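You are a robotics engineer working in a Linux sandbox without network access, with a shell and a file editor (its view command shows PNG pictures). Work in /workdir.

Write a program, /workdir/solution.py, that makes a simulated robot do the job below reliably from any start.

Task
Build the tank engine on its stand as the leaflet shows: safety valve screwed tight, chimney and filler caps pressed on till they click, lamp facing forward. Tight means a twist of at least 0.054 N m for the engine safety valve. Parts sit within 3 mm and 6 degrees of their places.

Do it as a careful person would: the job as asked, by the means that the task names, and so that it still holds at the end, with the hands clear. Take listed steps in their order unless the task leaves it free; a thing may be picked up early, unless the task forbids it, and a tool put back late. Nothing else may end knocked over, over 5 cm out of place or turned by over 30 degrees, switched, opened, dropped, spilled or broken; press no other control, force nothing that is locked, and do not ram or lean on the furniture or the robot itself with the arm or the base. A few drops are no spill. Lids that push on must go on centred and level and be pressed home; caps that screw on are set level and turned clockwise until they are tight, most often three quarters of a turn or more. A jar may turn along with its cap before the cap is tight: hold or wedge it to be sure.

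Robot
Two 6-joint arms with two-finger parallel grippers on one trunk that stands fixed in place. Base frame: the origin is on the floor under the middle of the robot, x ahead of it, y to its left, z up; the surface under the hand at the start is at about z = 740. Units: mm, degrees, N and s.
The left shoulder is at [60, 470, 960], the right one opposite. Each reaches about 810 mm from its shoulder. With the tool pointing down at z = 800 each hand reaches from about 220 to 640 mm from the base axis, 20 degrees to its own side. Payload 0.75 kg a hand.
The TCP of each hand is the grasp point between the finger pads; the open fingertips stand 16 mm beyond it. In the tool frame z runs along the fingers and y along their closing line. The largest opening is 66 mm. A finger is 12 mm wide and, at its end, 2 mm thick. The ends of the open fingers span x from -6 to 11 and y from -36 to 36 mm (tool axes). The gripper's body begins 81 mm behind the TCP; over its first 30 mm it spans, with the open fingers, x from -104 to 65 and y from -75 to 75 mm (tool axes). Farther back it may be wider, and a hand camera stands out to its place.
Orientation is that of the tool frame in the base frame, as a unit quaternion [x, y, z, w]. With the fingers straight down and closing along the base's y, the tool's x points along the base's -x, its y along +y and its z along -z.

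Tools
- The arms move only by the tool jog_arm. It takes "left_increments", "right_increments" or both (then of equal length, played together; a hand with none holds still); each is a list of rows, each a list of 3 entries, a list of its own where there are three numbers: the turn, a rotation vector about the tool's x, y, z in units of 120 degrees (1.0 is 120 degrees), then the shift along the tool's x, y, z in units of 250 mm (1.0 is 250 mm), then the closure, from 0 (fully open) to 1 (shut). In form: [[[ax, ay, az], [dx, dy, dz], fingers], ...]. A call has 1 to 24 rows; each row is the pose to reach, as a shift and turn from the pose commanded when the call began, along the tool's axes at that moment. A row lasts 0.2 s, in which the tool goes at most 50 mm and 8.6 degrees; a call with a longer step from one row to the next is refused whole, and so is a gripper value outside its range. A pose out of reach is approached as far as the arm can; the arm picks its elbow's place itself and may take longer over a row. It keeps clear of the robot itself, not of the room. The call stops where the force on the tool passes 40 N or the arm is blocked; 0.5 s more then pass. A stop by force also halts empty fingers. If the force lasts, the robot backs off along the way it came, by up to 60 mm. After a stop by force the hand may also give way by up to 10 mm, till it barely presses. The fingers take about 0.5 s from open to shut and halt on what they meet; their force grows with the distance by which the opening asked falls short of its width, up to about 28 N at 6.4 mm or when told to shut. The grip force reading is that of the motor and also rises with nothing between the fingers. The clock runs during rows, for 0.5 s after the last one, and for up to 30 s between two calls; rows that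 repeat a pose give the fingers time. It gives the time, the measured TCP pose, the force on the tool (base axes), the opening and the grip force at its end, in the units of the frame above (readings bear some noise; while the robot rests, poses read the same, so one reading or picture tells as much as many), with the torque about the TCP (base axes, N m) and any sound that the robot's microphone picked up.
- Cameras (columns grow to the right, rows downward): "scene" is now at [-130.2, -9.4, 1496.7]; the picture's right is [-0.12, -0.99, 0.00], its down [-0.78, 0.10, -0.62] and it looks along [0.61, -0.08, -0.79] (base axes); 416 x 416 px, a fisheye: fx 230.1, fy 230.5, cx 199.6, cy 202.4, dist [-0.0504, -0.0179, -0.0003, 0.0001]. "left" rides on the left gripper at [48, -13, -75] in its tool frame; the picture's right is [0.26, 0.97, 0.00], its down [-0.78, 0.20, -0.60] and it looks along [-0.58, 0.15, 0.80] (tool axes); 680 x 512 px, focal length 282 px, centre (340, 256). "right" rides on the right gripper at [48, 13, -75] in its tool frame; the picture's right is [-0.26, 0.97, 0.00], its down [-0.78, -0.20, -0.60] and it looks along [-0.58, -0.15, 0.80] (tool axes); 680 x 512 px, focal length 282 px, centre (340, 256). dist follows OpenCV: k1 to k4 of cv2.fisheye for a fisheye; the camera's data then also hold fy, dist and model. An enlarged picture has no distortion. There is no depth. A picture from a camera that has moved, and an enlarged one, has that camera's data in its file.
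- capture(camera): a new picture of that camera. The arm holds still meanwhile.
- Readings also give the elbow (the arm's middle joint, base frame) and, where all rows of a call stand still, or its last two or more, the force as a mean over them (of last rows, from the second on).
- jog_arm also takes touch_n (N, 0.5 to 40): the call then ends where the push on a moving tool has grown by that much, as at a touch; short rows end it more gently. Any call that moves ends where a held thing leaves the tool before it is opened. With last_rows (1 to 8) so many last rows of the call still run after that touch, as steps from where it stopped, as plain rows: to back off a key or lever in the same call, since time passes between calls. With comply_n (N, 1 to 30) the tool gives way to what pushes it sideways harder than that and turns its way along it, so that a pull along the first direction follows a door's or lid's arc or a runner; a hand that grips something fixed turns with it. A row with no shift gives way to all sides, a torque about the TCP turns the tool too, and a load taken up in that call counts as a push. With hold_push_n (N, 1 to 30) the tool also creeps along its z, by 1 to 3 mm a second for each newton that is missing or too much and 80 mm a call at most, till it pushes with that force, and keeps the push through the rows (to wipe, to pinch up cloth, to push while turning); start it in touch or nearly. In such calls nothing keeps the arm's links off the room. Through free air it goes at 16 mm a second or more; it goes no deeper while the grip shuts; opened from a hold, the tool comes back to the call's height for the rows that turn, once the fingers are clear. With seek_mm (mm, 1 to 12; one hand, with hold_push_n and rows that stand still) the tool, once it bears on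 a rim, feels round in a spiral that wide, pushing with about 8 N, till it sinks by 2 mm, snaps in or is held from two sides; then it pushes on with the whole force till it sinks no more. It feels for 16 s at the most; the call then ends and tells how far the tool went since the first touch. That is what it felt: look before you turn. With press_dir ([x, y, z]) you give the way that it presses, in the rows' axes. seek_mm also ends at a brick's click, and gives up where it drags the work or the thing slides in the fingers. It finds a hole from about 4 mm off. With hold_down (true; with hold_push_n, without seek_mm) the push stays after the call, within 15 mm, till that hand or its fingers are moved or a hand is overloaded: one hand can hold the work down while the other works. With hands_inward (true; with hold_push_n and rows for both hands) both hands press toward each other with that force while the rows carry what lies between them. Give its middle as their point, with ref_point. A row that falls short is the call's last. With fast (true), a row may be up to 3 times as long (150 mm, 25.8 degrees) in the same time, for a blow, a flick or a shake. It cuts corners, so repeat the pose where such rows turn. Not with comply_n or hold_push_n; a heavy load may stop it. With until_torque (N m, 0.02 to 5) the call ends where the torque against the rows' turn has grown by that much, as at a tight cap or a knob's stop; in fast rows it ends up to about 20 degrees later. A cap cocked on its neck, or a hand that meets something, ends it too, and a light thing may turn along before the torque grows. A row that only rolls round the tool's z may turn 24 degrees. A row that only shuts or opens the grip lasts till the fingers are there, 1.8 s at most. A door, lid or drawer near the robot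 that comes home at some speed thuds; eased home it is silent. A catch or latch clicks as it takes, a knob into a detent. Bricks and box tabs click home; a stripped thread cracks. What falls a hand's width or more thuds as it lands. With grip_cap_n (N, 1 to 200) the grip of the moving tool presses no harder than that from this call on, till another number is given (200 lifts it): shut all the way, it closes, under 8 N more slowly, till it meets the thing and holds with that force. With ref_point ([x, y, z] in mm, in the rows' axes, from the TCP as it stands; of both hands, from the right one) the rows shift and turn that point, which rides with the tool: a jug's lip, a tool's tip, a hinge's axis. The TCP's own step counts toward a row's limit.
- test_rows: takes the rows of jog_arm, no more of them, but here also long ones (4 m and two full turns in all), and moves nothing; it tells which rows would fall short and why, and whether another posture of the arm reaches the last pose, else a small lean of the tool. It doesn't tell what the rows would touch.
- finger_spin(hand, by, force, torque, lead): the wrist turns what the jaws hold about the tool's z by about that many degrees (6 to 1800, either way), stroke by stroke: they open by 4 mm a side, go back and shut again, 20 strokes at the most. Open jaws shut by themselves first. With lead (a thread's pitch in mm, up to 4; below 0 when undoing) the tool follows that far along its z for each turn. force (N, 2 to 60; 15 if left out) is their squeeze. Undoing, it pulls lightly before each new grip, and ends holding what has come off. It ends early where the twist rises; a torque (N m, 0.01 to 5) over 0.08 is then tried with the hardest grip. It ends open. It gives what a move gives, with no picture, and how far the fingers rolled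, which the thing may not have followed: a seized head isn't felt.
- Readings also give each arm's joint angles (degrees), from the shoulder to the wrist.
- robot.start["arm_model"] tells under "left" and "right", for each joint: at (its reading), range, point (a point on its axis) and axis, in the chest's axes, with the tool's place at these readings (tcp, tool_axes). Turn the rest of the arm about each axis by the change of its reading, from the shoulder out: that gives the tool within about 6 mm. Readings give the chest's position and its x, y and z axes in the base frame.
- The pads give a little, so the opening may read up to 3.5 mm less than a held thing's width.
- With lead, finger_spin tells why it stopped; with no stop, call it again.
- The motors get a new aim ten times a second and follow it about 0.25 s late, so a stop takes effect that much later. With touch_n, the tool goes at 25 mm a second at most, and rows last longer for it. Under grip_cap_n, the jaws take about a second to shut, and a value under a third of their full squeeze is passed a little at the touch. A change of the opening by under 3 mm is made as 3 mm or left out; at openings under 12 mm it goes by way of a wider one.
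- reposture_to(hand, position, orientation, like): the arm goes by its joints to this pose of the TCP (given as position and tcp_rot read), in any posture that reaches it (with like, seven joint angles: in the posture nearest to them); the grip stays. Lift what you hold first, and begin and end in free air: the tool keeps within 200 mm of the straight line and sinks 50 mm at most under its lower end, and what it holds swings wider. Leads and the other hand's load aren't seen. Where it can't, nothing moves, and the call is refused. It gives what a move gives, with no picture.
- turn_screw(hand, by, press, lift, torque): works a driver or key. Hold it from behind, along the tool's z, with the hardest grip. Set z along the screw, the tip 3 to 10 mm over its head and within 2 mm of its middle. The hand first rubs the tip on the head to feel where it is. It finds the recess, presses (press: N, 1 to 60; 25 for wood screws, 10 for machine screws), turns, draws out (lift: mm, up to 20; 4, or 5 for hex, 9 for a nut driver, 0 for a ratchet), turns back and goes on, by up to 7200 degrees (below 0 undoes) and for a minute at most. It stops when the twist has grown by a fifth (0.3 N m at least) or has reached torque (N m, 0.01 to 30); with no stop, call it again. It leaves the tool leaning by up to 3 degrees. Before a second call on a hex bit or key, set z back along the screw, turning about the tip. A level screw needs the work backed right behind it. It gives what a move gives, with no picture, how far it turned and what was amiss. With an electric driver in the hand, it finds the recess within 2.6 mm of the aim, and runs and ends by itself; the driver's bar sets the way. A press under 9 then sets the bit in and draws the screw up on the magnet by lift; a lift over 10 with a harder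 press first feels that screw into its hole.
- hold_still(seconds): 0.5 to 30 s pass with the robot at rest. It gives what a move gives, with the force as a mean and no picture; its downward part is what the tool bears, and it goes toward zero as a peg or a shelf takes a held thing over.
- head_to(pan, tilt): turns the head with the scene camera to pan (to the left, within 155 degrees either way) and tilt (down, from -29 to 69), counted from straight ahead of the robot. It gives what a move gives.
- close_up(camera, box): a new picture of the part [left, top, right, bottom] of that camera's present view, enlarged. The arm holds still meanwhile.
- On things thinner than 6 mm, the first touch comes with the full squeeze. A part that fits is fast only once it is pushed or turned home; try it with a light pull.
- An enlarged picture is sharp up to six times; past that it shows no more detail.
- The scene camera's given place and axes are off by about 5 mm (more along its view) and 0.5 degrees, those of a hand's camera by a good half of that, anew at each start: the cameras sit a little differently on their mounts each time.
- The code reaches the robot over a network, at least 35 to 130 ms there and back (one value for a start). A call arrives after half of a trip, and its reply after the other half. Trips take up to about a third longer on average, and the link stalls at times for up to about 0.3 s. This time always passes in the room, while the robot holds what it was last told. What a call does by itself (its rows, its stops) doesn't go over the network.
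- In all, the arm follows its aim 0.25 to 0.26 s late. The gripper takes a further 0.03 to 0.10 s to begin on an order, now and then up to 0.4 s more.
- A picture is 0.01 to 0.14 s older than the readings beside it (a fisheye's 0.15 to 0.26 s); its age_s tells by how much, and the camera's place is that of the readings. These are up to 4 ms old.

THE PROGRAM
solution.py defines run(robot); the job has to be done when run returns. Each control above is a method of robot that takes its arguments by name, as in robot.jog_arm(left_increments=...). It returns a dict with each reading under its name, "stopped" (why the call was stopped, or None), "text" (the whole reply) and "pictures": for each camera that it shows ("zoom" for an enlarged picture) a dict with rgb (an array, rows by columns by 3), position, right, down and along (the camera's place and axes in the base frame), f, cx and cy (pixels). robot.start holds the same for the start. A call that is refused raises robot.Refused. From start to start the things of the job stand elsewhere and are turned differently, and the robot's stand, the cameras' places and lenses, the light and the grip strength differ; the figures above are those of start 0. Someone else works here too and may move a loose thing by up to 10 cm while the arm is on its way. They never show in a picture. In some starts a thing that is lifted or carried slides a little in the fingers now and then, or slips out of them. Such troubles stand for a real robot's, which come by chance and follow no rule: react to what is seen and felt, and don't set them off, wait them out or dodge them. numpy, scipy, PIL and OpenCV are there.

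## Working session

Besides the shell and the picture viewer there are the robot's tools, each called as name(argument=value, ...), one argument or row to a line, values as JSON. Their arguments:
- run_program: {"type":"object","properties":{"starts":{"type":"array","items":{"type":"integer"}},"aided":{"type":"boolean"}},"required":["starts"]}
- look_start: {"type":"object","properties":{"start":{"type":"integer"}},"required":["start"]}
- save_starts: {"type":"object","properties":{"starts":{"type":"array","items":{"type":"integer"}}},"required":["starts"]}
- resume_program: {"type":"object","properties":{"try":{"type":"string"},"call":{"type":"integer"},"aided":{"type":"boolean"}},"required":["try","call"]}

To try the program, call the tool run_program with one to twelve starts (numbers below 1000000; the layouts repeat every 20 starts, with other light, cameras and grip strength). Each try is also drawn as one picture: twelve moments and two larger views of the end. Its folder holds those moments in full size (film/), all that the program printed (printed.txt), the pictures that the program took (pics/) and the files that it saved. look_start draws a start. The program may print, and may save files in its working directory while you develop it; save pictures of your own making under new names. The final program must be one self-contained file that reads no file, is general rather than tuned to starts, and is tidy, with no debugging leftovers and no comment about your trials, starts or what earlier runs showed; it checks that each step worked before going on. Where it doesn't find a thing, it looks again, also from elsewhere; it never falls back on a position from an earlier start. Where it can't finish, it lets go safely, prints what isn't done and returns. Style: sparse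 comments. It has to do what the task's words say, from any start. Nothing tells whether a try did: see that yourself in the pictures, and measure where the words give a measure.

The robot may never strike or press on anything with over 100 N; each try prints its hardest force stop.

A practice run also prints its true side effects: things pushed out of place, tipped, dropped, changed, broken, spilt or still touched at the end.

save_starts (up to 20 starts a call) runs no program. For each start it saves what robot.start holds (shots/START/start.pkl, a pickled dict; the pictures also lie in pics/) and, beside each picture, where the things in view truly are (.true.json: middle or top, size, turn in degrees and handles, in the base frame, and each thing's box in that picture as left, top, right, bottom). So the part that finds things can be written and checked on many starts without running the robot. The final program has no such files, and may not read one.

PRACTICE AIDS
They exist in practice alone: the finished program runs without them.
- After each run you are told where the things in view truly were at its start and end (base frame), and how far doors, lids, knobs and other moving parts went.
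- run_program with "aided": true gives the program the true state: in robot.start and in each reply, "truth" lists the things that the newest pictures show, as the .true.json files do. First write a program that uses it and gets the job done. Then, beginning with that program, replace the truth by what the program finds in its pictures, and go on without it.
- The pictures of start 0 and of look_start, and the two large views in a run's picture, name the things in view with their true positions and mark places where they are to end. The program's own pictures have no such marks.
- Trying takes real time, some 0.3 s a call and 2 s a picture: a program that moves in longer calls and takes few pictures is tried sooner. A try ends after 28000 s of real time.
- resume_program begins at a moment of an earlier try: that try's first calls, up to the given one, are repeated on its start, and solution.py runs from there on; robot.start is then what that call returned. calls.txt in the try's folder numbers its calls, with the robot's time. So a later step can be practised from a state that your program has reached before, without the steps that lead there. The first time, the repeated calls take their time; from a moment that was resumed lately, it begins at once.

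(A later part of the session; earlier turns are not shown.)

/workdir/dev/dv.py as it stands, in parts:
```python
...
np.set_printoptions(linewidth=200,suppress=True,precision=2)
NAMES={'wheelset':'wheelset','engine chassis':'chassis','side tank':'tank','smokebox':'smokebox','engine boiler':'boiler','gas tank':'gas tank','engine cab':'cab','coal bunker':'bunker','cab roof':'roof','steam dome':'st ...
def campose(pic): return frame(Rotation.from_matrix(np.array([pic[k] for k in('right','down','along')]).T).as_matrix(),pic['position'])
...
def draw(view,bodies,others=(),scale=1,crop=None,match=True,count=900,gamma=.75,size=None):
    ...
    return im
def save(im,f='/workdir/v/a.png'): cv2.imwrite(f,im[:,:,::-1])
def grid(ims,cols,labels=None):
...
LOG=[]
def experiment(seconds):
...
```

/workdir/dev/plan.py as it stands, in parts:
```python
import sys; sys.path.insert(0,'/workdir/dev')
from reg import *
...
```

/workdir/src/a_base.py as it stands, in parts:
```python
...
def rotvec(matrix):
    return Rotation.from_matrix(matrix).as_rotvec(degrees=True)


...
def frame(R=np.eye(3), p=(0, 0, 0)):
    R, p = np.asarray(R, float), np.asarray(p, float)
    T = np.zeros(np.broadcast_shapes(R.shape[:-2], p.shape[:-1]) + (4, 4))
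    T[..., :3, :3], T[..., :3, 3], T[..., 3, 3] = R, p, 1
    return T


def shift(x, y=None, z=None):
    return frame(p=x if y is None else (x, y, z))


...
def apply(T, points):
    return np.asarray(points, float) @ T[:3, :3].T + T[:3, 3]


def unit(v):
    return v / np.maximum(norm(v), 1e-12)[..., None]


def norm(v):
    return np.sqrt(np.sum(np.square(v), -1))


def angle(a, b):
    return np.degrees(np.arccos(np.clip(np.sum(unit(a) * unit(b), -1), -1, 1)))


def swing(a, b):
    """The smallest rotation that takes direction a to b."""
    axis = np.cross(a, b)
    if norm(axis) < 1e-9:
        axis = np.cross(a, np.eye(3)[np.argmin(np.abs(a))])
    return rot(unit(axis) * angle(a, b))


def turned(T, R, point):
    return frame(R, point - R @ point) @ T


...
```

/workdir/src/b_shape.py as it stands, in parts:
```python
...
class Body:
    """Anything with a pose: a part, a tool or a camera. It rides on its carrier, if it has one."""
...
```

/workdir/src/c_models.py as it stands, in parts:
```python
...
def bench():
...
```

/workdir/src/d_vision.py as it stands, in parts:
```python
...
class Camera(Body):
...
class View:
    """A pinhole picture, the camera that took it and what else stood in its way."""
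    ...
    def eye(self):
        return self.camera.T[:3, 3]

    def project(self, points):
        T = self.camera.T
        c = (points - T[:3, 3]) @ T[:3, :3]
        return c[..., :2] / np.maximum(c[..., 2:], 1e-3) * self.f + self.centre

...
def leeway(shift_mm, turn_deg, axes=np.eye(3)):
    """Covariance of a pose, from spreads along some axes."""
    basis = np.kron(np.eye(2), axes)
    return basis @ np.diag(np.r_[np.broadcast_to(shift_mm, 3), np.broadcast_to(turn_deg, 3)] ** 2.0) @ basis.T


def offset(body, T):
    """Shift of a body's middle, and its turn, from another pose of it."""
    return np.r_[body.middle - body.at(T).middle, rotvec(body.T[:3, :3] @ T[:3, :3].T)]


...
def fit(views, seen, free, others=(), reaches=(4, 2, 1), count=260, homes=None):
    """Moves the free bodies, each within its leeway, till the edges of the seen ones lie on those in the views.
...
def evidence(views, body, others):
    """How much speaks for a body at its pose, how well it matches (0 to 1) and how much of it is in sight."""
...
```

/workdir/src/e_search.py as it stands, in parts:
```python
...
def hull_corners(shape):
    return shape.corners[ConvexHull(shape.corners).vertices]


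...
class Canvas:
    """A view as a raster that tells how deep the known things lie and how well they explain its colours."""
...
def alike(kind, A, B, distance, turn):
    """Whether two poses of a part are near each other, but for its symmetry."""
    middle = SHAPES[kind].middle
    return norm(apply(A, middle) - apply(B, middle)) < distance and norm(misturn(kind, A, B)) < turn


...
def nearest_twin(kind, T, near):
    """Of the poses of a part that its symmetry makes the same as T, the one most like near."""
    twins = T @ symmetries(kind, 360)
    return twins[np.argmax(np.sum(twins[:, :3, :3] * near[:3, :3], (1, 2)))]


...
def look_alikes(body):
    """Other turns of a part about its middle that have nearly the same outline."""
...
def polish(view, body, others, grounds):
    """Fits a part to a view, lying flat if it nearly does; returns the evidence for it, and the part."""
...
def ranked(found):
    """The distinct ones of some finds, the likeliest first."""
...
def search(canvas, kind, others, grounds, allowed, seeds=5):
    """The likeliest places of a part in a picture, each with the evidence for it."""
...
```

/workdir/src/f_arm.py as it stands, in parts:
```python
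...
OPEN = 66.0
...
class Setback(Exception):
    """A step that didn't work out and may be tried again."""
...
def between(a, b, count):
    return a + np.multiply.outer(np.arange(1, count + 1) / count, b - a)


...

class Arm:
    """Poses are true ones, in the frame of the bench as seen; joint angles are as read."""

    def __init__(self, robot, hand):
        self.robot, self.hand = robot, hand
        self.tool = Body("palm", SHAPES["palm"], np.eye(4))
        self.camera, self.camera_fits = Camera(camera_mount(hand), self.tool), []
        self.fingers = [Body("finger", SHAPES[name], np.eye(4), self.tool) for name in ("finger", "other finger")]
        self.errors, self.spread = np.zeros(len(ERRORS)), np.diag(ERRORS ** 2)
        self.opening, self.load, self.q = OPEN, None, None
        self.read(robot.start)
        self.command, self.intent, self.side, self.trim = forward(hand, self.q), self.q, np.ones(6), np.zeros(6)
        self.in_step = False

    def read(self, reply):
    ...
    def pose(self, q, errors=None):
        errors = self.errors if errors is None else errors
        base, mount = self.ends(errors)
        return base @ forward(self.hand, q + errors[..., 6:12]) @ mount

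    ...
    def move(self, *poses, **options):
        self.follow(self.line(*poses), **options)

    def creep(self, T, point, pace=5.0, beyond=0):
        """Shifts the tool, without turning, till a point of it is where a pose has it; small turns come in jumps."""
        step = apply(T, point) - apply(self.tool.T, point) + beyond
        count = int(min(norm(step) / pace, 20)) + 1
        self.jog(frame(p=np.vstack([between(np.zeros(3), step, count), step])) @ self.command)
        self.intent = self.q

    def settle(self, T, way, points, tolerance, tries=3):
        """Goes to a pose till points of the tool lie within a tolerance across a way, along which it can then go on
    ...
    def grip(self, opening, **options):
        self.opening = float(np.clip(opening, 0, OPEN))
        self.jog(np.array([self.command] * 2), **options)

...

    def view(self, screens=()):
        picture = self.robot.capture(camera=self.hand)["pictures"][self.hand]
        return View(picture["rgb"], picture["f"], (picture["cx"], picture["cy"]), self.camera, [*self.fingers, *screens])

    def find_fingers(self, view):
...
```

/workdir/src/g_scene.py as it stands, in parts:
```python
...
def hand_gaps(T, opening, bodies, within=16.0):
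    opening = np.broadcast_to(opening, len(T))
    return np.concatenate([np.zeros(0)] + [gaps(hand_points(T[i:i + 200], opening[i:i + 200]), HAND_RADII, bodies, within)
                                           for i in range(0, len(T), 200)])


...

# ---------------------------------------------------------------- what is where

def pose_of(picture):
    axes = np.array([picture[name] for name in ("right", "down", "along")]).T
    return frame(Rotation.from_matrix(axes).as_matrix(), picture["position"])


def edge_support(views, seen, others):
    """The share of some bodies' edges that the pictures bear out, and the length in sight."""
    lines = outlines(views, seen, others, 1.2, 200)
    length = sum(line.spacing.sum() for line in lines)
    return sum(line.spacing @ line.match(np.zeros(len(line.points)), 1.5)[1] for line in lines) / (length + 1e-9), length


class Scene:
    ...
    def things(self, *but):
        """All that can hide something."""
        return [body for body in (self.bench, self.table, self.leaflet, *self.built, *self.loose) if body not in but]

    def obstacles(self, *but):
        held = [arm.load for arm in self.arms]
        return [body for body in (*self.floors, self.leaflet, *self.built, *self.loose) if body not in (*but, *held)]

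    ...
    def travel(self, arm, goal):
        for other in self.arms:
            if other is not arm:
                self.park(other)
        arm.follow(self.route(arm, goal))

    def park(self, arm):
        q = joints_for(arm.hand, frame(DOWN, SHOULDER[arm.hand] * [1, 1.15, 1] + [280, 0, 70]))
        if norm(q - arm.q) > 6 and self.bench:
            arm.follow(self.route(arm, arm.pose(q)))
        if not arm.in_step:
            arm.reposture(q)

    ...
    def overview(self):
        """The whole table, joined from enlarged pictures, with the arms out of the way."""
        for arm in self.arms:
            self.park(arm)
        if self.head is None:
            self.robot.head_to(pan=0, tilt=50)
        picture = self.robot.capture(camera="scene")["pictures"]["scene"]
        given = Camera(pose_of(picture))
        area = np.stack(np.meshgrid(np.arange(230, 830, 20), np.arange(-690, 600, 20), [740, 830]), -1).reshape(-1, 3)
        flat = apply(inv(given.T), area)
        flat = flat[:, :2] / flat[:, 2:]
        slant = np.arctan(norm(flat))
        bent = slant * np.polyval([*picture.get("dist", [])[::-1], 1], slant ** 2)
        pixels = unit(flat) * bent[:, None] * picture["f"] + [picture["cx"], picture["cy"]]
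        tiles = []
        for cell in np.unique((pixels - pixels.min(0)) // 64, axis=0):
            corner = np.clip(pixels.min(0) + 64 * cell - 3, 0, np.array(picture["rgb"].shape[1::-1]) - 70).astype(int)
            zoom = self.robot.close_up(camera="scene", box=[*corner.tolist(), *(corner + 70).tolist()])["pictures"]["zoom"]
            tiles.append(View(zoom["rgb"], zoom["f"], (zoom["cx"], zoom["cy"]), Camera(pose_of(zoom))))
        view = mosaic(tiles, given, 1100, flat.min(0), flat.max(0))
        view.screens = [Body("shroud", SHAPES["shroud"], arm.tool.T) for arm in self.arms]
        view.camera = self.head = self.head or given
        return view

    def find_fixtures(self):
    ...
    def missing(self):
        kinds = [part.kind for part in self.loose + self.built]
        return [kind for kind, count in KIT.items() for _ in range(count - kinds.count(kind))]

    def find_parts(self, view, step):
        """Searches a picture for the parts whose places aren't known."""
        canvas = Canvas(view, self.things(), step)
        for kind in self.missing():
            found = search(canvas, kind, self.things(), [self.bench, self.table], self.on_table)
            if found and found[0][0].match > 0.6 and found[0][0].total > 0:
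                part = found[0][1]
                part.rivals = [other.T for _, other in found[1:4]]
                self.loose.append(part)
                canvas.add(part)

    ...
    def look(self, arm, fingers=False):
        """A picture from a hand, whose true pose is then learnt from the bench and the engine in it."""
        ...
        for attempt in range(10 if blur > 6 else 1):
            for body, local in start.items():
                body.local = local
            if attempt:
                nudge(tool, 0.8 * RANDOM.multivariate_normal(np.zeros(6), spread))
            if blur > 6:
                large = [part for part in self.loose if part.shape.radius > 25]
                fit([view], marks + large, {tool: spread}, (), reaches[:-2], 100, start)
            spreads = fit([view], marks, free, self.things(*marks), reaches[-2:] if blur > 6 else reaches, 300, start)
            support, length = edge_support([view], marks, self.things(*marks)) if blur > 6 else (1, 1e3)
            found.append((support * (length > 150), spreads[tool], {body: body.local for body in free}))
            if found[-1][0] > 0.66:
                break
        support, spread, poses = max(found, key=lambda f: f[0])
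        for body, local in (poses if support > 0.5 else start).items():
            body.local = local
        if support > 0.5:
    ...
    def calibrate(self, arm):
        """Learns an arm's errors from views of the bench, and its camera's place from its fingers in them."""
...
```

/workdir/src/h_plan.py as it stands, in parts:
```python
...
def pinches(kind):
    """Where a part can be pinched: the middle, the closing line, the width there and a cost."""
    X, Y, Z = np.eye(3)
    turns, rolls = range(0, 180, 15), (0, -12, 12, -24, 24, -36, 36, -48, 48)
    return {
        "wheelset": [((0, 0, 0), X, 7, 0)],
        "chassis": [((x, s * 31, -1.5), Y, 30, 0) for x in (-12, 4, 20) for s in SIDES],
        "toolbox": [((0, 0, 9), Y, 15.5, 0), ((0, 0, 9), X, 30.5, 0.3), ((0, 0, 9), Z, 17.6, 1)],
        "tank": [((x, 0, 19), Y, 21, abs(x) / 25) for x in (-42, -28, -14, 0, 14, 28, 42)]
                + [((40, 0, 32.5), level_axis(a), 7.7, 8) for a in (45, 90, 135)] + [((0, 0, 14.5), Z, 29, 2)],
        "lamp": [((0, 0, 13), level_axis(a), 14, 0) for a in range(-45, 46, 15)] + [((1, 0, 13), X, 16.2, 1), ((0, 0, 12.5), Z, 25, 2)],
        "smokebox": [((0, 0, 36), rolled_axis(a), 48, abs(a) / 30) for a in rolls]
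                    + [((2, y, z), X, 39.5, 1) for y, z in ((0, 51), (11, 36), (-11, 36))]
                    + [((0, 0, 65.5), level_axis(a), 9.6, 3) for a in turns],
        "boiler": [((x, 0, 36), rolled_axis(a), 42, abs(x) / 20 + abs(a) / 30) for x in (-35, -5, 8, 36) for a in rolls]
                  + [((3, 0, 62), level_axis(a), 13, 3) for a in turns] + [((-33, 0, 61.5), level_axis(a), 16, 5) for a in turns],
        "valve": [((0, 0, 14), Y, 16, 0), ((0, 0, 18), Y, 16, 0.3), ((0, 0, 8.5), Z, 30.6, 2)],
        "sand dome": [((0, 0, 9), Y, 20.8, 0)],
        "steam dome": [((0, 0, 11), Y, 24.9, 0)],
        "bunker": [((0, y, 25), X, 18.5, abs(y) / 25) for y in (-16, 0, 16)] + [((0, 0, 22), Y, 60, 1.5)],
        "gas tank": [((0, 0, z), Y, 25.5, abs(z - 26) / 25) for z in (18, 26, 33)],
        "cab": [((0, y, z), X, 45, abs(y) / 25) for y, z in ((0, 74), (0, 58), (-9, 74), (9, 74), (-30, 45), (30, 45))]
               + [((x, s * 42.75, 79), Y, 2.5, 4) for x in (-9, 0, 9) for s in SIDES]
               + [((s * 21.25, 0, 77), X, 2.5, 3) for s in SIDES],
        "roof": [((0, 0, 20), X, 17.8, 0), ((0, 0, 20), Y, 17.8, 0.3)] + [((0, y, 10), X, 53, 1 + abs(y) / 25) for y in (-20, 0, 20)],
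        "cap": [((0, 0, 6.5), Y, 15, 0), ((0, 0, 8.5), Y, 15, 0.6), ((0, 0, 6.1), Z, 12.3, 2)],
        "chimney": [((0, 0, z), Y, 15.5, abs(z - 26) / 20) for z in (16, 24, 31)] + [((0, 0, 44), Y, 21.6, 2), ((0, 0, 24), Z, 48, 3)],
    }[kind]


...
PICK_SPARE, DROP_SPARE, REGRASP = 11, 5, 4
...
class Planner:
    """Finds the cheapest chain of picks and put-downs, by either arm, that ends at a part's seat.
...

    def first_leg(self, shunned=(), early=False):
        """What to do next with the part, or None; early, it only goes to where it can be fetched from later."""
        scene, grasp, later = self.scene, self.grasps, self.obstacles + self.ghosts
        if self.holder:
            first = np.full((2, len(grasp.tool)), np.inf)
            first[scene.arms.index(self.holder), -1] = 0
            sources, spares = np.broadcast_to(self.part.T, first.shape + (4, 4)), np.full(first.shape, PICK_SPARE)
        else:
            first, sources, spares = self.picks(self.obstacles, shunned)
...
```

```bash
cd /workdir; python3 - <<'E'
s=open('src/f_arm.py').read()
s=s.replace('''        picture = self.robot.capture(camera=self.hand)["pictures"][self.hand]
        return View(picture["rgb"], picture["f"], (picture["cx"], picture["cy"]), self.camera, [*self.fingers, *screens])
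''','''        self.picture = self.robot.capture(camera=self.hand)["pictures"][self.hand]
        return view_of(self.picture, self.camera, self.fingers)

    def close_up(self, view, body, margin=12):
        """An enlarged view of a body in the last picture, or that picture where the body is large in it."""
        uv = view.project(apply(body.T, hull_corners(body.shape)))
        size = max(1.25 * np.ptp(uv, axis=0).max() + 2 * margin, 100)
        if size > 330:
            return view
        corner = np.clip((uv.min(0) + uv.max(0) - size) / 2, 0, view.size - size)
        zoom = self.robot.close_up(camera=self.hand, box=np.r_[corner, corner + size].astype(int).tolist())["pictures"]["zoom"]
        camera = Camera(frame((inv(pose_of(self.picture)) @ pose_of(zoom))[:3, :3]), self.camera)
        camera.balance = self.camera.balance
        return view_of(zoom, camera, self.fingers)
''').replace("def view(self, screens=()):","def view(self):")
s=s.replace('''class Arm:
''','''def pose_of(picture):
    axes = np.array([picture[name] for name in ("right", "down", "along")]).T
    return frame(Rotation.from_matrix(axes).as_matrix(), picture["position"])


def view_of(picture, camera, screens=()):
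    return View(picture["rgb"], picture["f"], (picture["cx"], picture["cy"]), camera, screens)


class Arm:
''').replace("self.opening, self.load, self.q = OPEN, None, None","self.opening, self.load, self.q, self.picture = OPEN, None, None, None")
open('src/f_arm.py','w').write(s)
s=open('src/g_scene.py').read()
s=s.replace('''def pose_of(picture):
    axes = np.array([picture[name] for name in ("right", "down", "along")]).T
    return frame(Rotation.from_matrix(axes).as_matrix(), picture["position"])


''','')
s=s.replace('''tiles.append(View(zoom["rgb"], zoom["f"], (zoom["cx"], zoom["cy"]), Camera(pose_of(zoom))))''','''tiles.append(view_of(zoom, Camera(pose_of(zoom))))''')
s=s.replace("""            spreads = fit([view], marks, free,""","""            spreads = fit([view], marks, free,""")
s+='''
    def examine(self, arm, part):
        """Fits a loose part to a near view; one that isn't as thought is looked for around its place. False if it's gone."""
        view = self.look(arm)
        others, grounds = self.things(part), [self.bench, self.table, *self.built[2:]]
        near = arm.close_up(view, part)
        poses = [part.T] + ([*part.rivals, *look_alikes(part)] if part.rivals is not None else [])
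        found = ranked([polish(near, part.at(T), others, grounds) for T in poses if norm(part.at(T).middle - part.middle) < 25])
        if found[0][0].match < SURE:
            def allowed(places):
                return norm(places - part.middle) < 130 + part.shape.radius

            wider = search(Canvas(view, others, 1 if part.shape.radius < 30 else 2), part.kind, others, grounds, allowed)
            if wider and wider[0][0].match > 0.5:
                near = arm.close_up(view, wider[0][1])
                poses = [body.T for _, body in wider[:3] + found[:1]] + look_alikes(wider[0][1])
                found = ranked([polish(near, part.at(T), others, grounds) for T in poses])
        proof, best = found[0]
        if proof.match < LIKELY:
            self.loose.remove(part)
            return False
        part.T, part.rivals = nearest_twin(part.kind, best.T, part.T), None
        return True

    def look_at_load(self, arm):
        """Learns how the held part sits in the fingers."""
        part, view = arm.load, self.look(arm)
        near, others, axes, start = arm.close_up(view, part), self.things(part), arm.tool.T[:3, :3], part.T
        fit([near], [part], {part: leeway([1, 0.5, 1], [1.5, 4, 1.5], axes)}, others, (3, 1.5, 1))
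        found = [(evidence([near], part, others), part.at(part.T))]
        for turn, slide in () if found[0][0].match > SURE else [(a, d) for a in (0, -12, 12, -28, 28) for d in (0, 6)]:
            other = part.at(shift(0, 0, -slide) @ turned(start, rot(turn * axes[:, 1]), apply(arm.tool.T, PAD)))
            fit([near], [other], {other: leeway([4, 1, 4], [5, 12, 5], axes)}, others, (8, 4, 2, 1), 150)
            found.append((evidence([near], other, others), other))
        proof, best = max(found, key=lambda f: f[0].total)
        part.T = best.T
        return proof.match > LIKELY
'''
s=s.replace('''# ---------------------------------------------------------------- what is where
''','''# ---------------------------------------------------------------- what is where

SURE, LIKELY = 0.74, 0.6
PAD = np.array([2.8, 0, 12.5])

''')
open('src/g_scene.py','w').write(s)
E
cat > src/i_build.py <<'E'
from h_plan import *


# ---------------------------------------------------------------- building

# A seat: the kind of part, what it goes on and where, and the way down to it as (forward, up) from there.
Seat = namedtuple("Seat", "kind on place way")
PINS = ((0, 11), (0, 4), (0, 0.7))
SEATS = {
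    "front wheelset": Seat("wheelset", "stand", (45, 0, 35), ((0, 10), (0, 4), (0, 0.5))),
    "rear wheelset": Seat("wheelset", "stand", (-45, 0, 35), ((0, 10), (0, 4), (0, 0.5))),
    "chassis": Seat("chassis", "stand", (0, 0, 61), ((0, 34), (0, 26), (0, 18), (0, 9), (0, 1))),
    "toolbox": Seat("toolbox", "chassis", (83, 36, 0), PINS),
    "right tank": Seat("tank", "chassis", (0.5, -34.5, 0), PINS),
    "left tank": Seat("tank", "chassis", (0.5, 34.5, 0), PINS),
    "lamp": Seat("lamp", "chassis", (111, 0, 0), PINS),
    "smokebox": Seat("smokebox", "chassis", (79, 0, 0), PINS),
    "boiler": Seat("boiler", "chassis", (3, 0, 0), ((-3, 52), (-3, 36), (-2, 24), (-0.3, 15), (0, 9), *PINS[1:])),
    "safety valve": Seat("valve", "boiler", (-33, 0, 65.5), ((0, 10.5), (0, 5), (0, 3))),
    "sand dome": Seat("sand dome", "boiler", (37, 0, 58), ((0, 13), (0, 6), (0, 1))),
    "steam dome": Seat("steam dome", "boiler", (3, 0, 58), ((0, 13), (0, 6), (0, 1))),
    "bunker": Seat("bunker", "chassis", (-110.5, 0, 0), PINS),
    "gas tank": Seat("gas tank", "chassis", (-77.5, 0, 0), PINS),
    "cab": Seat("cab", "chassis", (-77.5, 0, 0), ((-2, 63), (-2, 53), (0, 45), (0.3, 35), (0, 22), *PINS)),
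    "roof": Seat("roof", "cab", (0, 0, 77.8), ((0, 10), (0, 3.5), (0, 0.7))),
    "right filler cap": Seat("cap", "right tank", (40, 0, 29), ((0, 11), (0, 5), (0, 3))),
    "left filler cap": Seat("cap", "left tank", (40, 0, 29), ((0, 11), (0, 5), (0, 3))),
    "chimney": Seat("chimney", "smokebox", (0, 0, 61), ((0, 14), (0, 7), (0, 4))),
}


class Builder:
    def __init__(self, robot):
        self.scene, self.fitted = Scene(robot), {}

    def seat_pose(self, name):
        seat = SEATS[name]
        if name == "chassis" and "rear wheelset" in self.fitted:
            front, rear = (self.fitted[end + " wheelset"].local[:3, 3] for end in ("front", "rear"))
            return self.scene.bench.T @ frame(swing([1, 0, 0], (front - rear) * [1, 1, 0]),
                                              [*(front + rear)[:2] / 2, seat.place[2]])
        below = self.fitted[seat.on].T if seat.on in self.fitted else self.seat_pose(seat.on)
        return below @ shift(seat.place)

    def planner(self, part, name, ignored=()):
        names = list(SEATS)
        ghosts = [Body(SEATS[n].kind, SHAPES[SEATS[n].kind], self.seat_pose(n)) for n in names[:names.index(name)]
                  if n not in self.fitted]
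        way = SEATS[name].way
        return Planner(self.scene, part, self.seat_pose(name) @ shift(0, 0, way[-1][1]), way[0][1] + 5, ghosts, ignored)

    # ---- taking hold and letting go

    def way_out(self, T, opening, length):
        """The freest straight way for the empty hand from a pose."""
        sideways = unit(UP - T[:3, 1] * T[2, 1])
        ways = unit(between(sideways, -T[:3, 2], 4))
        ways = np.vstack([sideways, ways])
        poses = frame(p=ways[:, None] * np.linspace(3, length, 8)[:, None]) @ T
        room = hand_gaps(poses.reshape(-1, 4, 4), opening, self.scene.obstacles(), 8.0).reshape(len(ways), -1)
        return ways[np.argmax(room.min(1) + room.mean(1) + 0.3 * np.arange(len(ways)) / len(ways))]

    def pick(self, part, leg):
        """Takes hold of a part as a leg has it; False if the part turns out to lie otherwise."""
        scene, arm = self.scene, leg.arm
        arm.opening, assumed = min(leg.width + leg.spare, OPEN), part.T
        grasp = leg.source @ leg.grasp
        way = self.way_out(grasp, arm.opening, HOVER)
        scene.travel(arm, shift(HOVER * way) @ grasp)
        if not scene.examine(arm, part):
            raise Setback(f"the {part.kind} isn't where it was")
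        if not alike(part.kind, part.T, assumed, 4, 5):
            return False
        grasp = part.T @ inv(assumed) @ grasp
        arm.move(shift(16 * way) @ grasp, pace=20)
        arm.settle(shift(7 * way) @ grasp, -way, PAD[None], 0.9)
        arm.creep(grasp, PAD)
        before = arm.tool.T
        arm.grip(0)
        if abs(arm.width + 1 - leg.width) > 4:
            arm.grip(leg.width + leg.spare)
            arm.move(shift(HOVER * way) @ grasp, pace=15)
            raise Setback(f"the fingers missed the {part.kind}")
        slack = inv(before) @ grasp
        part.carrier, arm.load = arm.tool, part
        part.local = shift(slack[0, 3], 0, slack[2, 3]) @ inv(leg.grasp)
        arm.move(shift(0, 0, 18) @ arm.tool.T, pace=8)
        self.check_load(arm)
        return True

    def check_load(self, arm):
        part = arm.load
        if not self.scene.look_at_load(arm) and arm.width < 1.5:
            self.unload(arm)
            self.scene.loose.remove(part)
            raise Setback(f"the {part.kind} slipped out")

    def unload(self, arm):
        part, T = arm.load, arm.load.T
        part.carrier, part.local, arm.load = None, T, None

    def release(self, arm):
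        """Opens as far as there is room and draws the hand away."""
        openings = np.minimum(arm.width + np.arange(DROP_SPARE, 18, 2), OPEN)
        room = hand_gaps(np.array([arm.tool.T] * len(openings)), openings, self.scene.obstacles())
        arm.grip(openings[np.argmax(np.minimum(room + 1, (openings - arm.width) / 2))])
        self.unload(arm)
        way, T = self.way_out(arm.tool.T, arm.opening, HOVER), arm.tool.T
        arm.move(shift(HOVER * way) @ T, pace=9)

    def put_down(self, part, leg):
        arm = leg.arm
        self.scene.travel(arm, shift(0, 0, 14) @ leg.target @ inv(part.local))
        self.check_load(arm)
        goal = nearest_twin(part.kind, leg.target, part.T) @ inv(part.local)
        arm.move(shift(0, 0, 18) @ goal, shift(0, 0, 5) @ goal, pace=8)
        arm.creep(shift(0, 0, 0.3) @ goal, PAD, pace=2.5)
        self.release(arm)

    # ---- putting a part on the engine

    def insert(self, part, name, leg):
        scene, arm, seat = self.scene, leg.arm, SEATS[name]
        twin = frame((inv(self.seat_pose(name)) @ leg.target)[:3, :3])

        def tool_at(forward, up):
            return self.seat_pose(name) @ shift(forward, 0, up) @ twin @ inv(part.local)

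        forward, up = seat.way[0]
        scene.travel(arm, tool_at(forward, up + 8))
        self.check_load(arm)
        span = 0 if part.kind in (*ROUND, "lamp") else 0.6 * part.shape.high * [1, 1, 0]
        feet = apply(part.local, np.array([[1], [-1]]) * span + [0, 0, part.shape.low[2]] * np.array(part.kind != "wheelset"))
        arm.settle(tool_at(forward, up), -UP, feet, 0.45)
        for point in seat.way[1:]:
            arm.creep(tool_at(*point), feet.mean(0), pace=2.5)
            if (part.T[2, 3] - self.seat_pose(name)[2, 3]) - point[1] > 2:
                arm.move(tool_at(forward, up + 8), pace=8)
                raise Setback(f"the {name} didn't go down")
        self.release(arm)

    def seated(self, arm, part, name):
        """Looks whether a part has come to rest in its seat; if so, it belongs to the engine."""
        scene, seat = self.scene, self.seat_pose(name)
        view = scene.look(arm)
        near = arm.close_up(view, part)
        part.T = nearest_twin(part.kind, seat, part.T)
        fit([near], [part], {part: leeway(2, 3)}, scene.things(part), (4, 2, 1))
        if not alike(part.kind, part.T, seat, 4.5, 4):
            return False
        T, part.carrier = nearest_twin(part.kind, part.T, seat), self.fitted[SEATS[name].on]
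        part.T, self.fitted[name] = T, part
        scene.loose.remove(part)
        scene.built.append(part)
        return True

    def bring(self, name):
        scene, kind = self.scene, SEATS[name].kind
        for _ in range(10):
            try:
                held = [arm.load for arm in scene.arms if arm.load]
                parts = held or [part for part in scene.loose if part.kind == kind]
                if not parts:
                    scene.find_parts(scene.overview(), 2)
                    continue
                plans = [(leg, part) for part in parts if (leg := self.planner(part, name).first_leg())]
                if not plans:
                    raise Setback(f"no way to bring the {name} to its place")
                leg, part = min(plans, key=lambda plan: plan[0].cost)
                if not held:
                    self.pick(part, leg)
                elif not leg.final:
                    self.put_down(part, leg)
                else:
                    self.insert(part, name, leg)
                    if self.seated(leg.arm, part, name):
                        return True
            except Setback as setback:
                print(setback)
        return False

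    def build(self):
        scene = self.scene
        scene.find_parts(scene.find_fixtures(), 2)
        self.fitted["stand"] = scene.bench
        for arm in scene.arms:
            scene.calibrate(arm)
        for name in SEATS:
            if not self.bring(name):
                break
        for arm in scene.arms:
            scene.park(arm)


HOVER = 42
E
cat > dev/hook.py <<'E'
"""logging wrappers for development runs"""
import sys; sys.path.insert(0,'/workdir/dev')
from dv import *
import i_build, g_scene, f_arm, e_search, h_plan
from i_build import *
class Spy:
    def __init__(s,robot,n=0): s.r=robot; s.n=n; s.start=robot.start; s.Refused=robot.Refused; s.truth={}; s.t=0; s.texts=[]
    def __getattr__(s,name):
        f=getattr(s.r,name)
        def call(**k):
            s.n+=1; r=f(**k); s.t=r.get('time_s',s.t); t=r.get('truth') or []
            s.seen=t['things'] if isinstance(t,dict) else t
            if r.get('sound') or r.get('stopped'): say('   !',name,r.get('sound'),r.get('stopped'))
            if name not in('capture','close_up'): s.texts.append((s.n,r['text']))
            return r
        return call
G={}
def say(*a):
    print('%d %.0fs'%(G['spy'].n,G['spy'].t),*[np.round(x,1).tolist() if isinstance(x,np.ndarray) else '%.2f'%x if isinstance(x,float) else x for x in a],file=G['f'],flush=True)
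def wrap(cls,name,after,before=None):
    f=getattr(cls,name)
    def g(*a,**k):
        b=before(*a,**k) if before else None; r=f(*a,**k); after(r,b,*a,**k); return r
    setattr(cls,name,g)
def snap(tag,view,bodies,others):
    os.makedirs('o',exist_ok=True); im=draw(view,bodies,others,count=400)
    cv2.imwrite('o/%04d_%s.jpg'%(G['spy'].n,tag.replace(' ','')),im[:,:,::-1],[1,88])
def state(B):
    spy=B.scene.robot; holders=[B.scene]+B.scene.arms
    for h in holders: h.robot=None
    keep=[(a.picture,a.reply) for a in B.scene.arms]
    for a in B.scene.arms: a.picture=None; a.reply={k:v for k,v in a.reply.items() if k!='pictures'}
    import io; buf=io.BytesIO(); P=pickle.Pickler(buf); ids={id(v):k for k,v in SHAPES.items()}
    P.persistent_id=lambda o: ids.get(id(o)); P.dump(B)
    for h in holders: h.robot=spy
    for a,(p,r) in zip(B.scene.arms,keep): a.picture,a.reply=p,r
    return buf.getvalue()
def restore(data,robot=None):
    import io; U=pickle.Unpickler(io.BytesIO(data) if isinstance(data,bytes) else open(data,'rb')); U.persistent_load=SHAPES.get; B=U.load()
    for h in [B.scene]+B.scene.arms: h.robot=robot
    return B
def keep(B,tag):
    os.makedirs('s',exist_ok=True); open('s/%04d_%s.pkl'%(G['spy'].n,tag.replace(' ','')),'wb').write(state(B))
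def truth_of(part):
    X=[x for x in getattr(G['spy'],'seen',[]) if NAMES.get(x['name'])==part.kind]
    if not X: return ''
    x=min(X,key=lambda x:norm(part.middle-x['centre'])); return 'truth-me %s t%s y%s'%((x['centre']-part.middle).round(1).tolist(),x['tilt'],x['yaw'])
def install(robot,n=0):
    spy=G['spy']=Spy(robot,n); G['f']=open('trace.txt','w'); i_build.print=lambda *a:say('>>>',*a)
    def rec(r,b,arm,*a,**k): G['view']=r
    wrap(Arm,'close_up',rec)
    def looked(r,b,S,arm,*a,**k):
        G['view']=r; d=offset(arm.tool,b)
        if norm(d[:3])>.8 or norm(d[3:])>.3: say('   look',arm.hand,d)
        snap('look',r,[S.bench]+S.built+S.loose+arm.fingers,[]); keep(G['B'],'look')
    wrap(Scene,'look',looked,lambda S,arm,*a,**k:arm.tool.T)
    def ex(tag):
        def after(r,b,S,arm,part=None,*a,**k):
            part,T=b; v=G['view']; e=evidence([v],part,S.things(part)); R=np.kron(np.eye(2),arm.tool.T[:3,:3].T if tag=='load' else np.eye(3))
            say(' ',tag,part.kind,r,'m %.2f sh %.2f'%e[1:],R@offset(part,T if tag!='load' else arm.tool.T@T),'w',arm.width,truth_of(part)); snap(tag+'_'+part.kind,v,[part],S.things(part))
        return after
    wrap(Scene,'examine',ex('exam'),lambda S,arm,part,*a,**k:(part,part.T)); wrap(Scene,'look_at_load',ex('load'),lambda S,arm,*a,**k:(arm.load,arm.load.local))
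    def seated(r,b,B,arm,part,name):
        v=G['view']; e=evidence([v],part,B.scene.things(part)); d=inv(B.seat_pose(name))@nearest_twin(part.kind,part.T,B.seat_pose(name))
        say('SEATED' if r else 'NOT SEATED',name,'m %.2f'%e.match,d[:3,3],rotvec(d[:3,:3]),truth_of(part),'cpu %.0f'%time.process_time()); snap('seat_'+name,v,[part],B.scene.things(part)); keep(B,'after_'+name)
    wrap(Builder,'seated',seated)
    def leg(r,b,P,*a,**k):
        say(' plan',P.part.kind,*(('none',) if r is None else (r.arm.hand,'cost',r.cost,'final' if r.final else 'stage %s'%r.target[:3,3].round(),'tilts %.0f %.0f'%(angle((r.source@r.grasp)[:3,2],-UP),angle((r.target@r.grasp)[:3,2],-UP)),'w',float(r.width))),'%.1fs'%(time.process_time()-b))
    wrap(Planner,'first_leg',leg,lambda *a,**k:time.process_time())
    wrap(Arm,'settle',lambda r,b,arm,*a,**k:say('   settle',r,'calls',spy.n-b),lambda *a,**k:spy.n)
    wrap(Arm,'creep',lambda r,b,arm,T,p,*a,**k:say('    creep',apply(arm.tool.T,p)-apply(T,p),rotvec(arm.tool.T[:3,:3]@T[:3,:3].T)))
    wrap(Scene,'find_parts',lambda r,b,S,v,*a,**k:(say('parts missing',S.missing()),snap('parts',v,[S.bench]+S.loose,[])))
    return spy
E
cat > solution.py <<'E'
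import sys; sys.path.insert(0,'/workdir/dev')
from hook import *
@experiment(2400)
def run(robot):
    B=G['B']=Builder(install(robot)); LOG.append(G['spy'].texts)
    B.build(); print(len(B.fitted)-1,'fitted',G['spy'].t,time.process_time())
E
python3 -c "import solution"
```

```text
(no output)
```

run_program(
  starts=[0,8],
  aided=true,
)

```text
start 0: the program ran to its end; ended at 169 s after 140 calls; force stops 0; side effects: none; picture: runs/022_start0/film.png
truly, at the start (base frame, mm): wheelset middle [385.0, 136.0, 771.0], turned -90.0 degrees; wheelset middle [321.0, -2.0, 765.0], turned -65.0 degrees; engine chassis middle [400.0, -178.0, 770.0], turned -94.0 degrees; side tank middle [449.0, 44.0, 767.0], turned 57.0 degrees; side tank middle [485.0, 161.0, 767.0], turned 134.0 degrees; smokebox middle [623.0, -64.0, 784.0], turned 78.0 degrees; engine boiler middle [635.0, 210.0, 779.0], turned 43.0 degrees; gas tank middle [602.0, -607.0, 753.0], turned 178.0 degrees; engine cab middle [585.0, -380.0, 791.0], turned -94.0 degrees; coal bunker middle [429.0, -582.0, 749.0], turned 82.0 degrees; cab roof middle [331.0, -453.0, 761.0], turned 179.0 degrees; steam dome middle [532.0, -557.0, 762.0], turned -95.0 degrees; sand dome middle [368.0, -346.0, 760.0], turned -92.0 degrees; head lamp middle [613.0, -113.0, 761.0], turned 154.0 degrees; footplate toolbox middle [398.0, -414.0, 758.0], turned -180.0 degrees; engine safety valve middle [665.0, 92.0, 748.0], turned -167.0 degrees
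truly, at the end (base frame, mm): wheelset middle [531.0, -225.0, 784.0], turned -90.0 degrees; wheelset middle [531.0, -135.0, 784.0], turned 90.0 degrees; engine chassis middle [530.0, -178.0, 809.0], turned -90.0 degrees; side tank middle [449.0, 44.0, 767.0], turned 57.0 degrees; side tank middle [485.0, 161.0, 767.0], turned 134.0 degrees; smokebox middle [623.0, -64.0, 784.0], turned 78.0 degrees; engine boiler middle [635.0, 210.0, 779.0], turned 42.0 degrees; gas tank middle [602.0, -607.0, 753.0], turned 178.0 degrees; engine cab middle [585.0, -380.0, 791.0], turned -94.0 degrees; coal bunker middle [429.0, -582.0, 749.0], turned 82.0 degrees; cab roof middle [331.0, -453.0, 761.0], turned 179.0 degrees; steam dome middle [532.0, -557.0, 762.0], turned -96.0 degrees; sand dome middle [368.0, -346.0, 760.0], turned -93.0 degrees; head lamp middle [613.0, -113.0, 761.0], turned 154.0 degrees; footplate toolbox middle [398.0, -414.0, 758.0], turned -180.0 degrees; engine safety valve middle [665.0, 92.0, 748.0], turned -167.0 degrees
2 fitted 167.5 14.120903535

start 8: the program ran to its end; ended at 172 s after 175 calls; force stops 0; side effects: none; picture: runs/022_start8/film.png
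truly, at the start (base frame, mm): wheelset middle [463.0, 314.0, 770.0], turned -15.0 degrees; wheelset middle [353.0, 181.0, 770.0], turned -100.0 degrees; engine chassis middle [350.0, -28.0, 770.0], turned -94.0 degrees; side tank middle [410.0, 245.0, 767.0], turned -90.0 degrees; side tank middle [317.0, 342.0, 767.0], turned 177.0 degrees; smokebox middle [570.0, -3.0, 784.0], turned 162.0 degrees; engine boiler middle [576.0, 297.0, 782.0], turned -55.0 degrees; gas tank middle [491.0, -447.0, 753.0], turned -178.0 degrees; engine cab middle [710.0, -260.0, 782.0], turned -177.0 degrees; coal bunker middle [286.0, -288.0, 767.0], turned -90.0 degrees; cab roof middle [367.0, -391.0, 761.0], turned -33.0 degrees; steam dome middle [264.0, -209.0, 757.0], turned 103.0 degrees; sand dome middle [455.0, -276.0, 760.0], turned -5.0 degrees; head lamp middle [540.0, -278.0, 761.0], turned 137.0 degrees; footplate toolbox middle [449.0, -327.0, 758.0], turned 21.0 degrees; engine safety valve middle [560.0, 60.0, 767.0], turned -90.0 degrees
truly, at the end (base frame, mm): wheelset middle [480.0, 15.0, 784.0], turned 90.0 degrees; wheelset middle [480.0, -75.0, 784.0], turned -90.0 degrees; engine chassis middle [480.0, -28.0, 809.0], turned -90.0 degrees; side tank middle [410.0, 245.0, 767.0], turned -90.0 degrees; side tank middle [317.0, 342.0, 767.0], turned 177.0 degrees; smokebox middle [570.0, -3.0, 784.0], turned 162.0 degrees; engine boiler middle [576.0, 297.0, 782.0], turned -55.0 degrees; gas tank middle [491.0, -447.0, 753.0], turned -178.0 degrees; engine cab middle [710.0, -260.0, 782.0], turned -177.0 degrees; coal bunker middle [286.0, -288.0, 767.0], turned -90.0 degrees; cab roof middle [367.0, -391.0, 761.0], turned -33.0 degrees; steam dome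 middle [264.0, -209.0, 757.0], turned 103.0 degrees; sand dome middle [455.0, -276.0, 760.0], turned -5.0 degrees; head lamp middle [540.0, -278.0, 761.0], turned 137.0 degrees; footplate toolbox middle [449.0, -327.0, 758.0], turned 21.0 degrees; engine chimney middle [561.0, -368.0, 759.0], turned -2.0 degrees
2 fitted 168.3 16.181059144
```

```bash
cd /workdir; cat runs/022_start0/trace.txt | cut -c1-170 | head -90
```

```text
14 5s parts missing []
16 18s    look left [5.9, 4.2, 0.5, -3.6, 0.7, 1.4]
18 20s    look left [0.4, 0.3, 2.3, -1.0, -0.4, -0.6]
20 23s    look left [-0.6, 0.1, -0.7, 0.1, 0.0, 0.1]
23 30s    look right [0.6, -9.4, 1.1, 1.8, -2.4, -3.5]
25 33s    look right [0.7, -1.7, 3.0, 0.4, -0.4, 0.1]
27 36s    look right [-1.6, 4.0, -3.1, -0.1, 0.1, 0.2]
27 36s  plan wheelset right cost 1.64 final tilts 36 15 w 7.00 0.1s
27 36s  plan wheelset right cost 0.49 final tilts 4 15 w 7.00 0.1s
29 39s    look right [1.0, -0.3, 2.6, 0.2, 0.1, 0.1]
30 39s   exam wheelset True m 0.81 sh 0.84 [0.9, 0.1, -1.4, 0.1, 0.7, -0.3] w 18.00 truth-me [-9.6, 1.2, 0.7] t13 y-65.0
33 44s     creep [-0.0, 0.3, 0.2] [0.2, -0.1, 0.3]
33 44s    settle 0.27 calls 2
34 45s     creep [-0.6, -0.2, -0.5] [0.3, -0.1, 0.2]
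37 48s    look right [-0.1, -0.2, 0.9, 0.0, 0.1, -0.0]
38 48s   load wheelset True m 0.73 sh 0.61 [-1.3, -0.1, -1.7, 0.0, 2.5, -0.3] w 5.90 truth-me [-9.7, 1.3, 1.4] t10 y-64.0
38 48s  plan wheelset right cost 0.20 final tilts 5 12 w 5.90 0.0s
41 55s    look right [-0.5, 0.5, 0.7, 0.3, 0.1, -0.1]
42 55s   load wheelset True m 0.74 sh 0.60 [0.1, 0.0, -0.2, 0.7, 0.2, 0.2] w 5.90 truth-me [-9.3, 6.7, -0.5] t5 y90.0
44 58s     creep [-2.6, -1.9, -2.4] [-0.5, 0.7, -0.2]
46 61s     creep [-2.4, -1.5, -2.7] [-0.4, 0.5, -0.2]
48 64s     creep [-0.0, -0.4, -0.2] [0.2, 0.2, 0.2]
48 64s    settle 0.49 calls 6
49 65s     creep [0.3, 0.1, 0.1] [0.2, 0.1, 0.3]
50 66s     creep [0.9, -0.3, 2.5] [0.3, 0.1, 0.3]
51 68s >>> the front wheelset didn't go down
51 68s  plan wheelset right cost 0.20 final tilts 12 12 w 5.90 0.0s
54 69s   load wheelset True m 0.73 sh 0.58 [0.0, 0.1, 0.0, 2.2, 0.4, 0.5] w 5.90 truth-me [-9.6, 6.5, 0.1] t4 y90.0
56 73s     creep [-0.2, -0.3, -0.8] [-0.4, 0.5, -0.1]
56 73s    settle 0.37 calls 2
57 74s     creep [-0.1, -0.0, -0.3] [-0.6, 0.8, -0.1]
58 75s     creep [0.6, 0.3, 3.3] [-0.6, 0.6, -0.1]
59 77s >>> the front wheelset didn't go down
59 77s  plan wheelset right cost 0.19 final tilts 12 12 w 5.90 0.0s
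62 78s   load wheelset True m 0.72 sh 0.57 [0.1, -0.0, -0.1, 0.3, 0.4, -0.0] w 5.90 truth-me [-9.4, 6.6, 0.1] t3 y90.0
64 81s     creep [-0.2, -0.4, 0.6] [0.2, 0.3, -0.1]
66 84s     creep [-0.2, 0.5, 1.4] [-0.1, -0.1, -0.2]
68 87s     creep [0.4, -0.1, 0.6] [-0.1, 0.2, -0.2]
68 87s    settle 0.45 calls 6
69 89s     creep [0.2, 0.5, 0.6] [0.1, 0.1, -0.2]
70 90s     creep [0.7, -0.1, 2.7] [0.0, -0.2, -0.2]
71 92s >>> the front wheelset didn't go down
71 92s  plan wheelset right cost 0.19 final tilts 12 12 w 6.20 0.0s
74 93s   load wheelset True m 0.70 sh 0.59 [-0.1, -0.0, 0.1, 0.3, -0.3, -0.0] w 6.20 truth-me [-8.8, 6.9, 0.3] t3 y90.0
76 96s     creep [0.9, -0.2, 0.9] [-0.1, -0.3, 0.2]
78 99s     creep [-1.5, -1.3, -0.1] [-0.2, 0.6, -0.1]
80 102s     creep [-1.1, -0.6, -1.2] [0.2, -0.0, 0.2]
80 102s    settle 1.26 calls 6
81 104s     creep [-1.3, -1.6, -0.0] [-0.3, 0.1, 0.3]
82 105s     creep [1.0, -0.9, 1.5] [-0.3, -0.2, -0.2]
86 108s SEATED front wheelset m 0.68 [-2.5, -0.6, 0.1] [0.2, -0.1, -0.3] truth-me [-9.6, 4.8, 0.8] t8 y90.0 cpu 11
86 108s  plan wheelset right cost 1.55 final tilts 36 15 w 7.00 0.1s
88 111s    look right [0.1, 3.9, 0.7, 0.0, -0.1, -0.0]
89 111s   exam wheelset True m 0.79 sh 0.79 [0.2, -0.2, 0.9, -0.4, 0.6, -0.2] w 18.30 truth-me [-10.6, 1.9, -0.0] t3 y-90.0
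92 116s     creep [-0.7, 0.2, 0.3] [-0.0, -0.1, -0.0]
92 116s    settle 0.79 calls 2
93 117s     creep [-0.0, -0.4, 0.1] [-0.1, -0.1, 0.0]
96 120s    look right [0.2, 0.7, 0.4, -0.0, 0.0, 0.0]
97 120s   load wheelset True m 0.75 sh 0.61 [-0.7, -0.1, 0.0, 0.2, 0.9, -0.4] w 6.20 truth-me [-11.0, 1.6, 0.3] t4 y-90.0
97 120s  plan wheelset right cost 0.21 final tilts 34 14 w 6.20 0.0s
99 124s    look right [-0.9, 3.1, 0.4, -0.0, -0.2, 0.1]
100 124s   load wheelset True m 0.72 sh 0.60 [0.0, 0.0, -0.1, -0.8, 0.1, -0.1] w 6.20 truth-me [-9.1, 2.3, 0.5] t35 y-90.0
102 127s     creep [0.2, 0.1, 0.3] [0.2, 0.3, 0.1]
102 127s    settle 0.22 calls 2
103 128s     creep [0.0, -0.3, 0.6] [0.3, 0.3, 0.2]
104 130s     creep [0.4, -0.5, 0.2] [0.2, 0.2, 0.2]
107 133s    look right [-0.4, 0.9, 0.4, 0.0, -0.1, 0.0]
108 133s SEATED rear wheelset m 0.80 [-0.3, -0.1, -0.4] [-0.2, -0.1, -0.1] truth-me [-8.6, 2.7, 1.3] t34 y-90.0 cpu 12
108 133s  plan chassis right cost 0.40 final tilts 8 8 w 30.00 0.0s
111 142s    look right [-0.6, 0.8, 0.4, 0.0, 0.1, -0.1]
111 142s   exam chassis True m 0.84 sh 0.52 [0.0, -0.0, 0.3, -0.5, -0.0, -0.3] w 41.20 truth-me [-9.1, 1.6, 0.6] t0 y-94.0
114 147s     creep [-0.6, 0.0, -0.4] [0.1, 0.1, -0.3]
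114 147s    settle 0.64 calls 2
115 148s     creep [-0.1, 0.3, 0.0] [0.0, 0.1, -0.3]
118 151s   load chassis True m 0.85 sh 0.42 [-1.5, -0.6, 2.3, 1.5, -5.9, -0.1] w 29.80 truth-me [-9.4, 2.1, 0.7] t7 y-93.0
118 151s  plan chassis right cost 0.20 final tilts 7 14 w 29.80 0.0s
120 154s   load chassis True m 0.84 sh 0.46 [-2.9, -0.7, 2.9, 2.9, -8.0, 0.9] w 29.80 truth-me [-9.6, 2.9, 0.3] t9 y-90.0
122 157s     creep [-5.1, -0.6, -6.9] [-0.8, 2.2, 0.3]
124 160s     creep [-1.6, 1.9, -2.5] [0.1, -0.5, -0.1]
125 162s    ! jog_arm None stopped in row 4 (right hand): the held thing left the tool; the commanded pose is now the measured one
125 162s >>> the right arm stopped: stopped in row 4 (right hand): the held thing left the tool; the commanded pose is now the measured one
125 162s  plan chassis right cost 0.28 final tilts 23 22 w 0.00 0.0s
127 163s    look right [0.5, 0.1, 0.8, -0.0, -0.0, -0.0]
127 163s   load chassis False m 0.50 sh 0.36 [-3.0, 2.3, 20.9, 10.7, -3.2, 5.1] w 0.00 truth-me [-17.0, -0.8, -17.9] t35 y-90.0
127 163s >>> the chassis slipped out
140 168s parts missing []
140 168s  plan chassis right cost 1.89 final tilts 45 30 w 30.00 0.0s
140 168s >>> no free way for the hand
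140 168s  plan chassis right cost 1.89 final tilts 45 30 w 30.00 0.0s
140 168s >>> no free way for the hand
```

```bash
cd /workdir; grep -n "chassis" runs/022_start8/trace.txt | cut -c1-170 | head -12; cat > dev/show.py <<'E'
import sys,glob,cv2,numpy as np
run=glob.glob('/workdir/runs/%03d_start%s'%(int(sys.argv[1]),sys.argv[2]))[0]; ims=[]
for a in sys.argv[3:]:
    for f in sorted(glob.glob(run+'/o/%s*.jpg'%(a.zfill(4) if a.isdigit() else '*'+a))):
        im=cv2.imread(f); s=min(680/im.shape[1],512/im.shape[0]) if im.shape[1]<1500 else 1; im=cv2.resize(im,None,fx=s,fy=s,interpolation=cv2.INTER_AREA); cv2.putText(im,f.split('/')[-1][:-4],(4,16),0,.55,(0,255,255),2); ims.append(im)
h=max(i.shape[0] for i in ims); w=max(i.shape[1] for i in ims); ims=[np.pad(i,((0,h-i.shape[0]),(0,w-i.shape[1]),(0,0))) for i in ims]; c=1 if w>1500 else min(len(ims),2 if len(ims)==4 else 3)
while len(ims)%c: ims.append(ims[0]*0)
cv2.imwrite('/workdir/v/a.png',np.vstack([np.hstack(ims[i:i+c]) for i in range(0,len(ims),c)]))
E
python3 dev/show.py 22 0 25 27 41 107 117 119
```

```text
42:83 100s  plan chassis right cost 0.41 final tilts 7 7 w 30.00 0.0s
44:87 111s   exam chassis True m 0.85 sh 0.45 [0.9, -0.0, -0.3, 0.2, 0.8, 0.0] w 40.80 truth-me [-0.9, -7.5, -1.2] t0 y-94.0
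49:96 122s   load chassis True m 0.86 sh 0.40 [0.2, -0.3, -0.0, 0.1, -0.4, -0.1] w 29.60 truth-me [-0.8, -7.4, -0.9] t2 y-94.0
50:96 122s  plan chassis right cost 0.20 final tilts 7 8 w 29.60 0.0s
51:98 124s   load chassis True m 0.85 sh 0.41 [-1.5, -0.5, 2.3, 1.9, -5.7, 0.1] w 29.60 truth-me [-1.4, -7.7, -0.6] t7 y-88.0
57:106 135s >>> the chassis didn't go down
58:106 135s  plan chassis right cost 0.20 final tilts 14 14 w 29.60 0.0s
59:108 137s   load chassis True m 0.85 sh 0.41 [-0.4, -0.4, 1.0, 1.4, -1.2, 0.3] w 29.60 truth-me [-0.8, -7.7, -1.2] t2 y-89.0
65:116 148s >>> the chassis didn't go down
66:116 148s  plan chassis right cost 0.21 final tilts 15 15 w 29.60 0.0s
67:118 150s   load chassis True m 0.87 sh 0.43 [-1.4, -0.7, 1.9, 2.9, -2.9, 0.7] w 29.60 truth-me [-1.1, -7.9, -0.4] t4 y-89.0
73:126 161s >>> the chassis didn't go down
```

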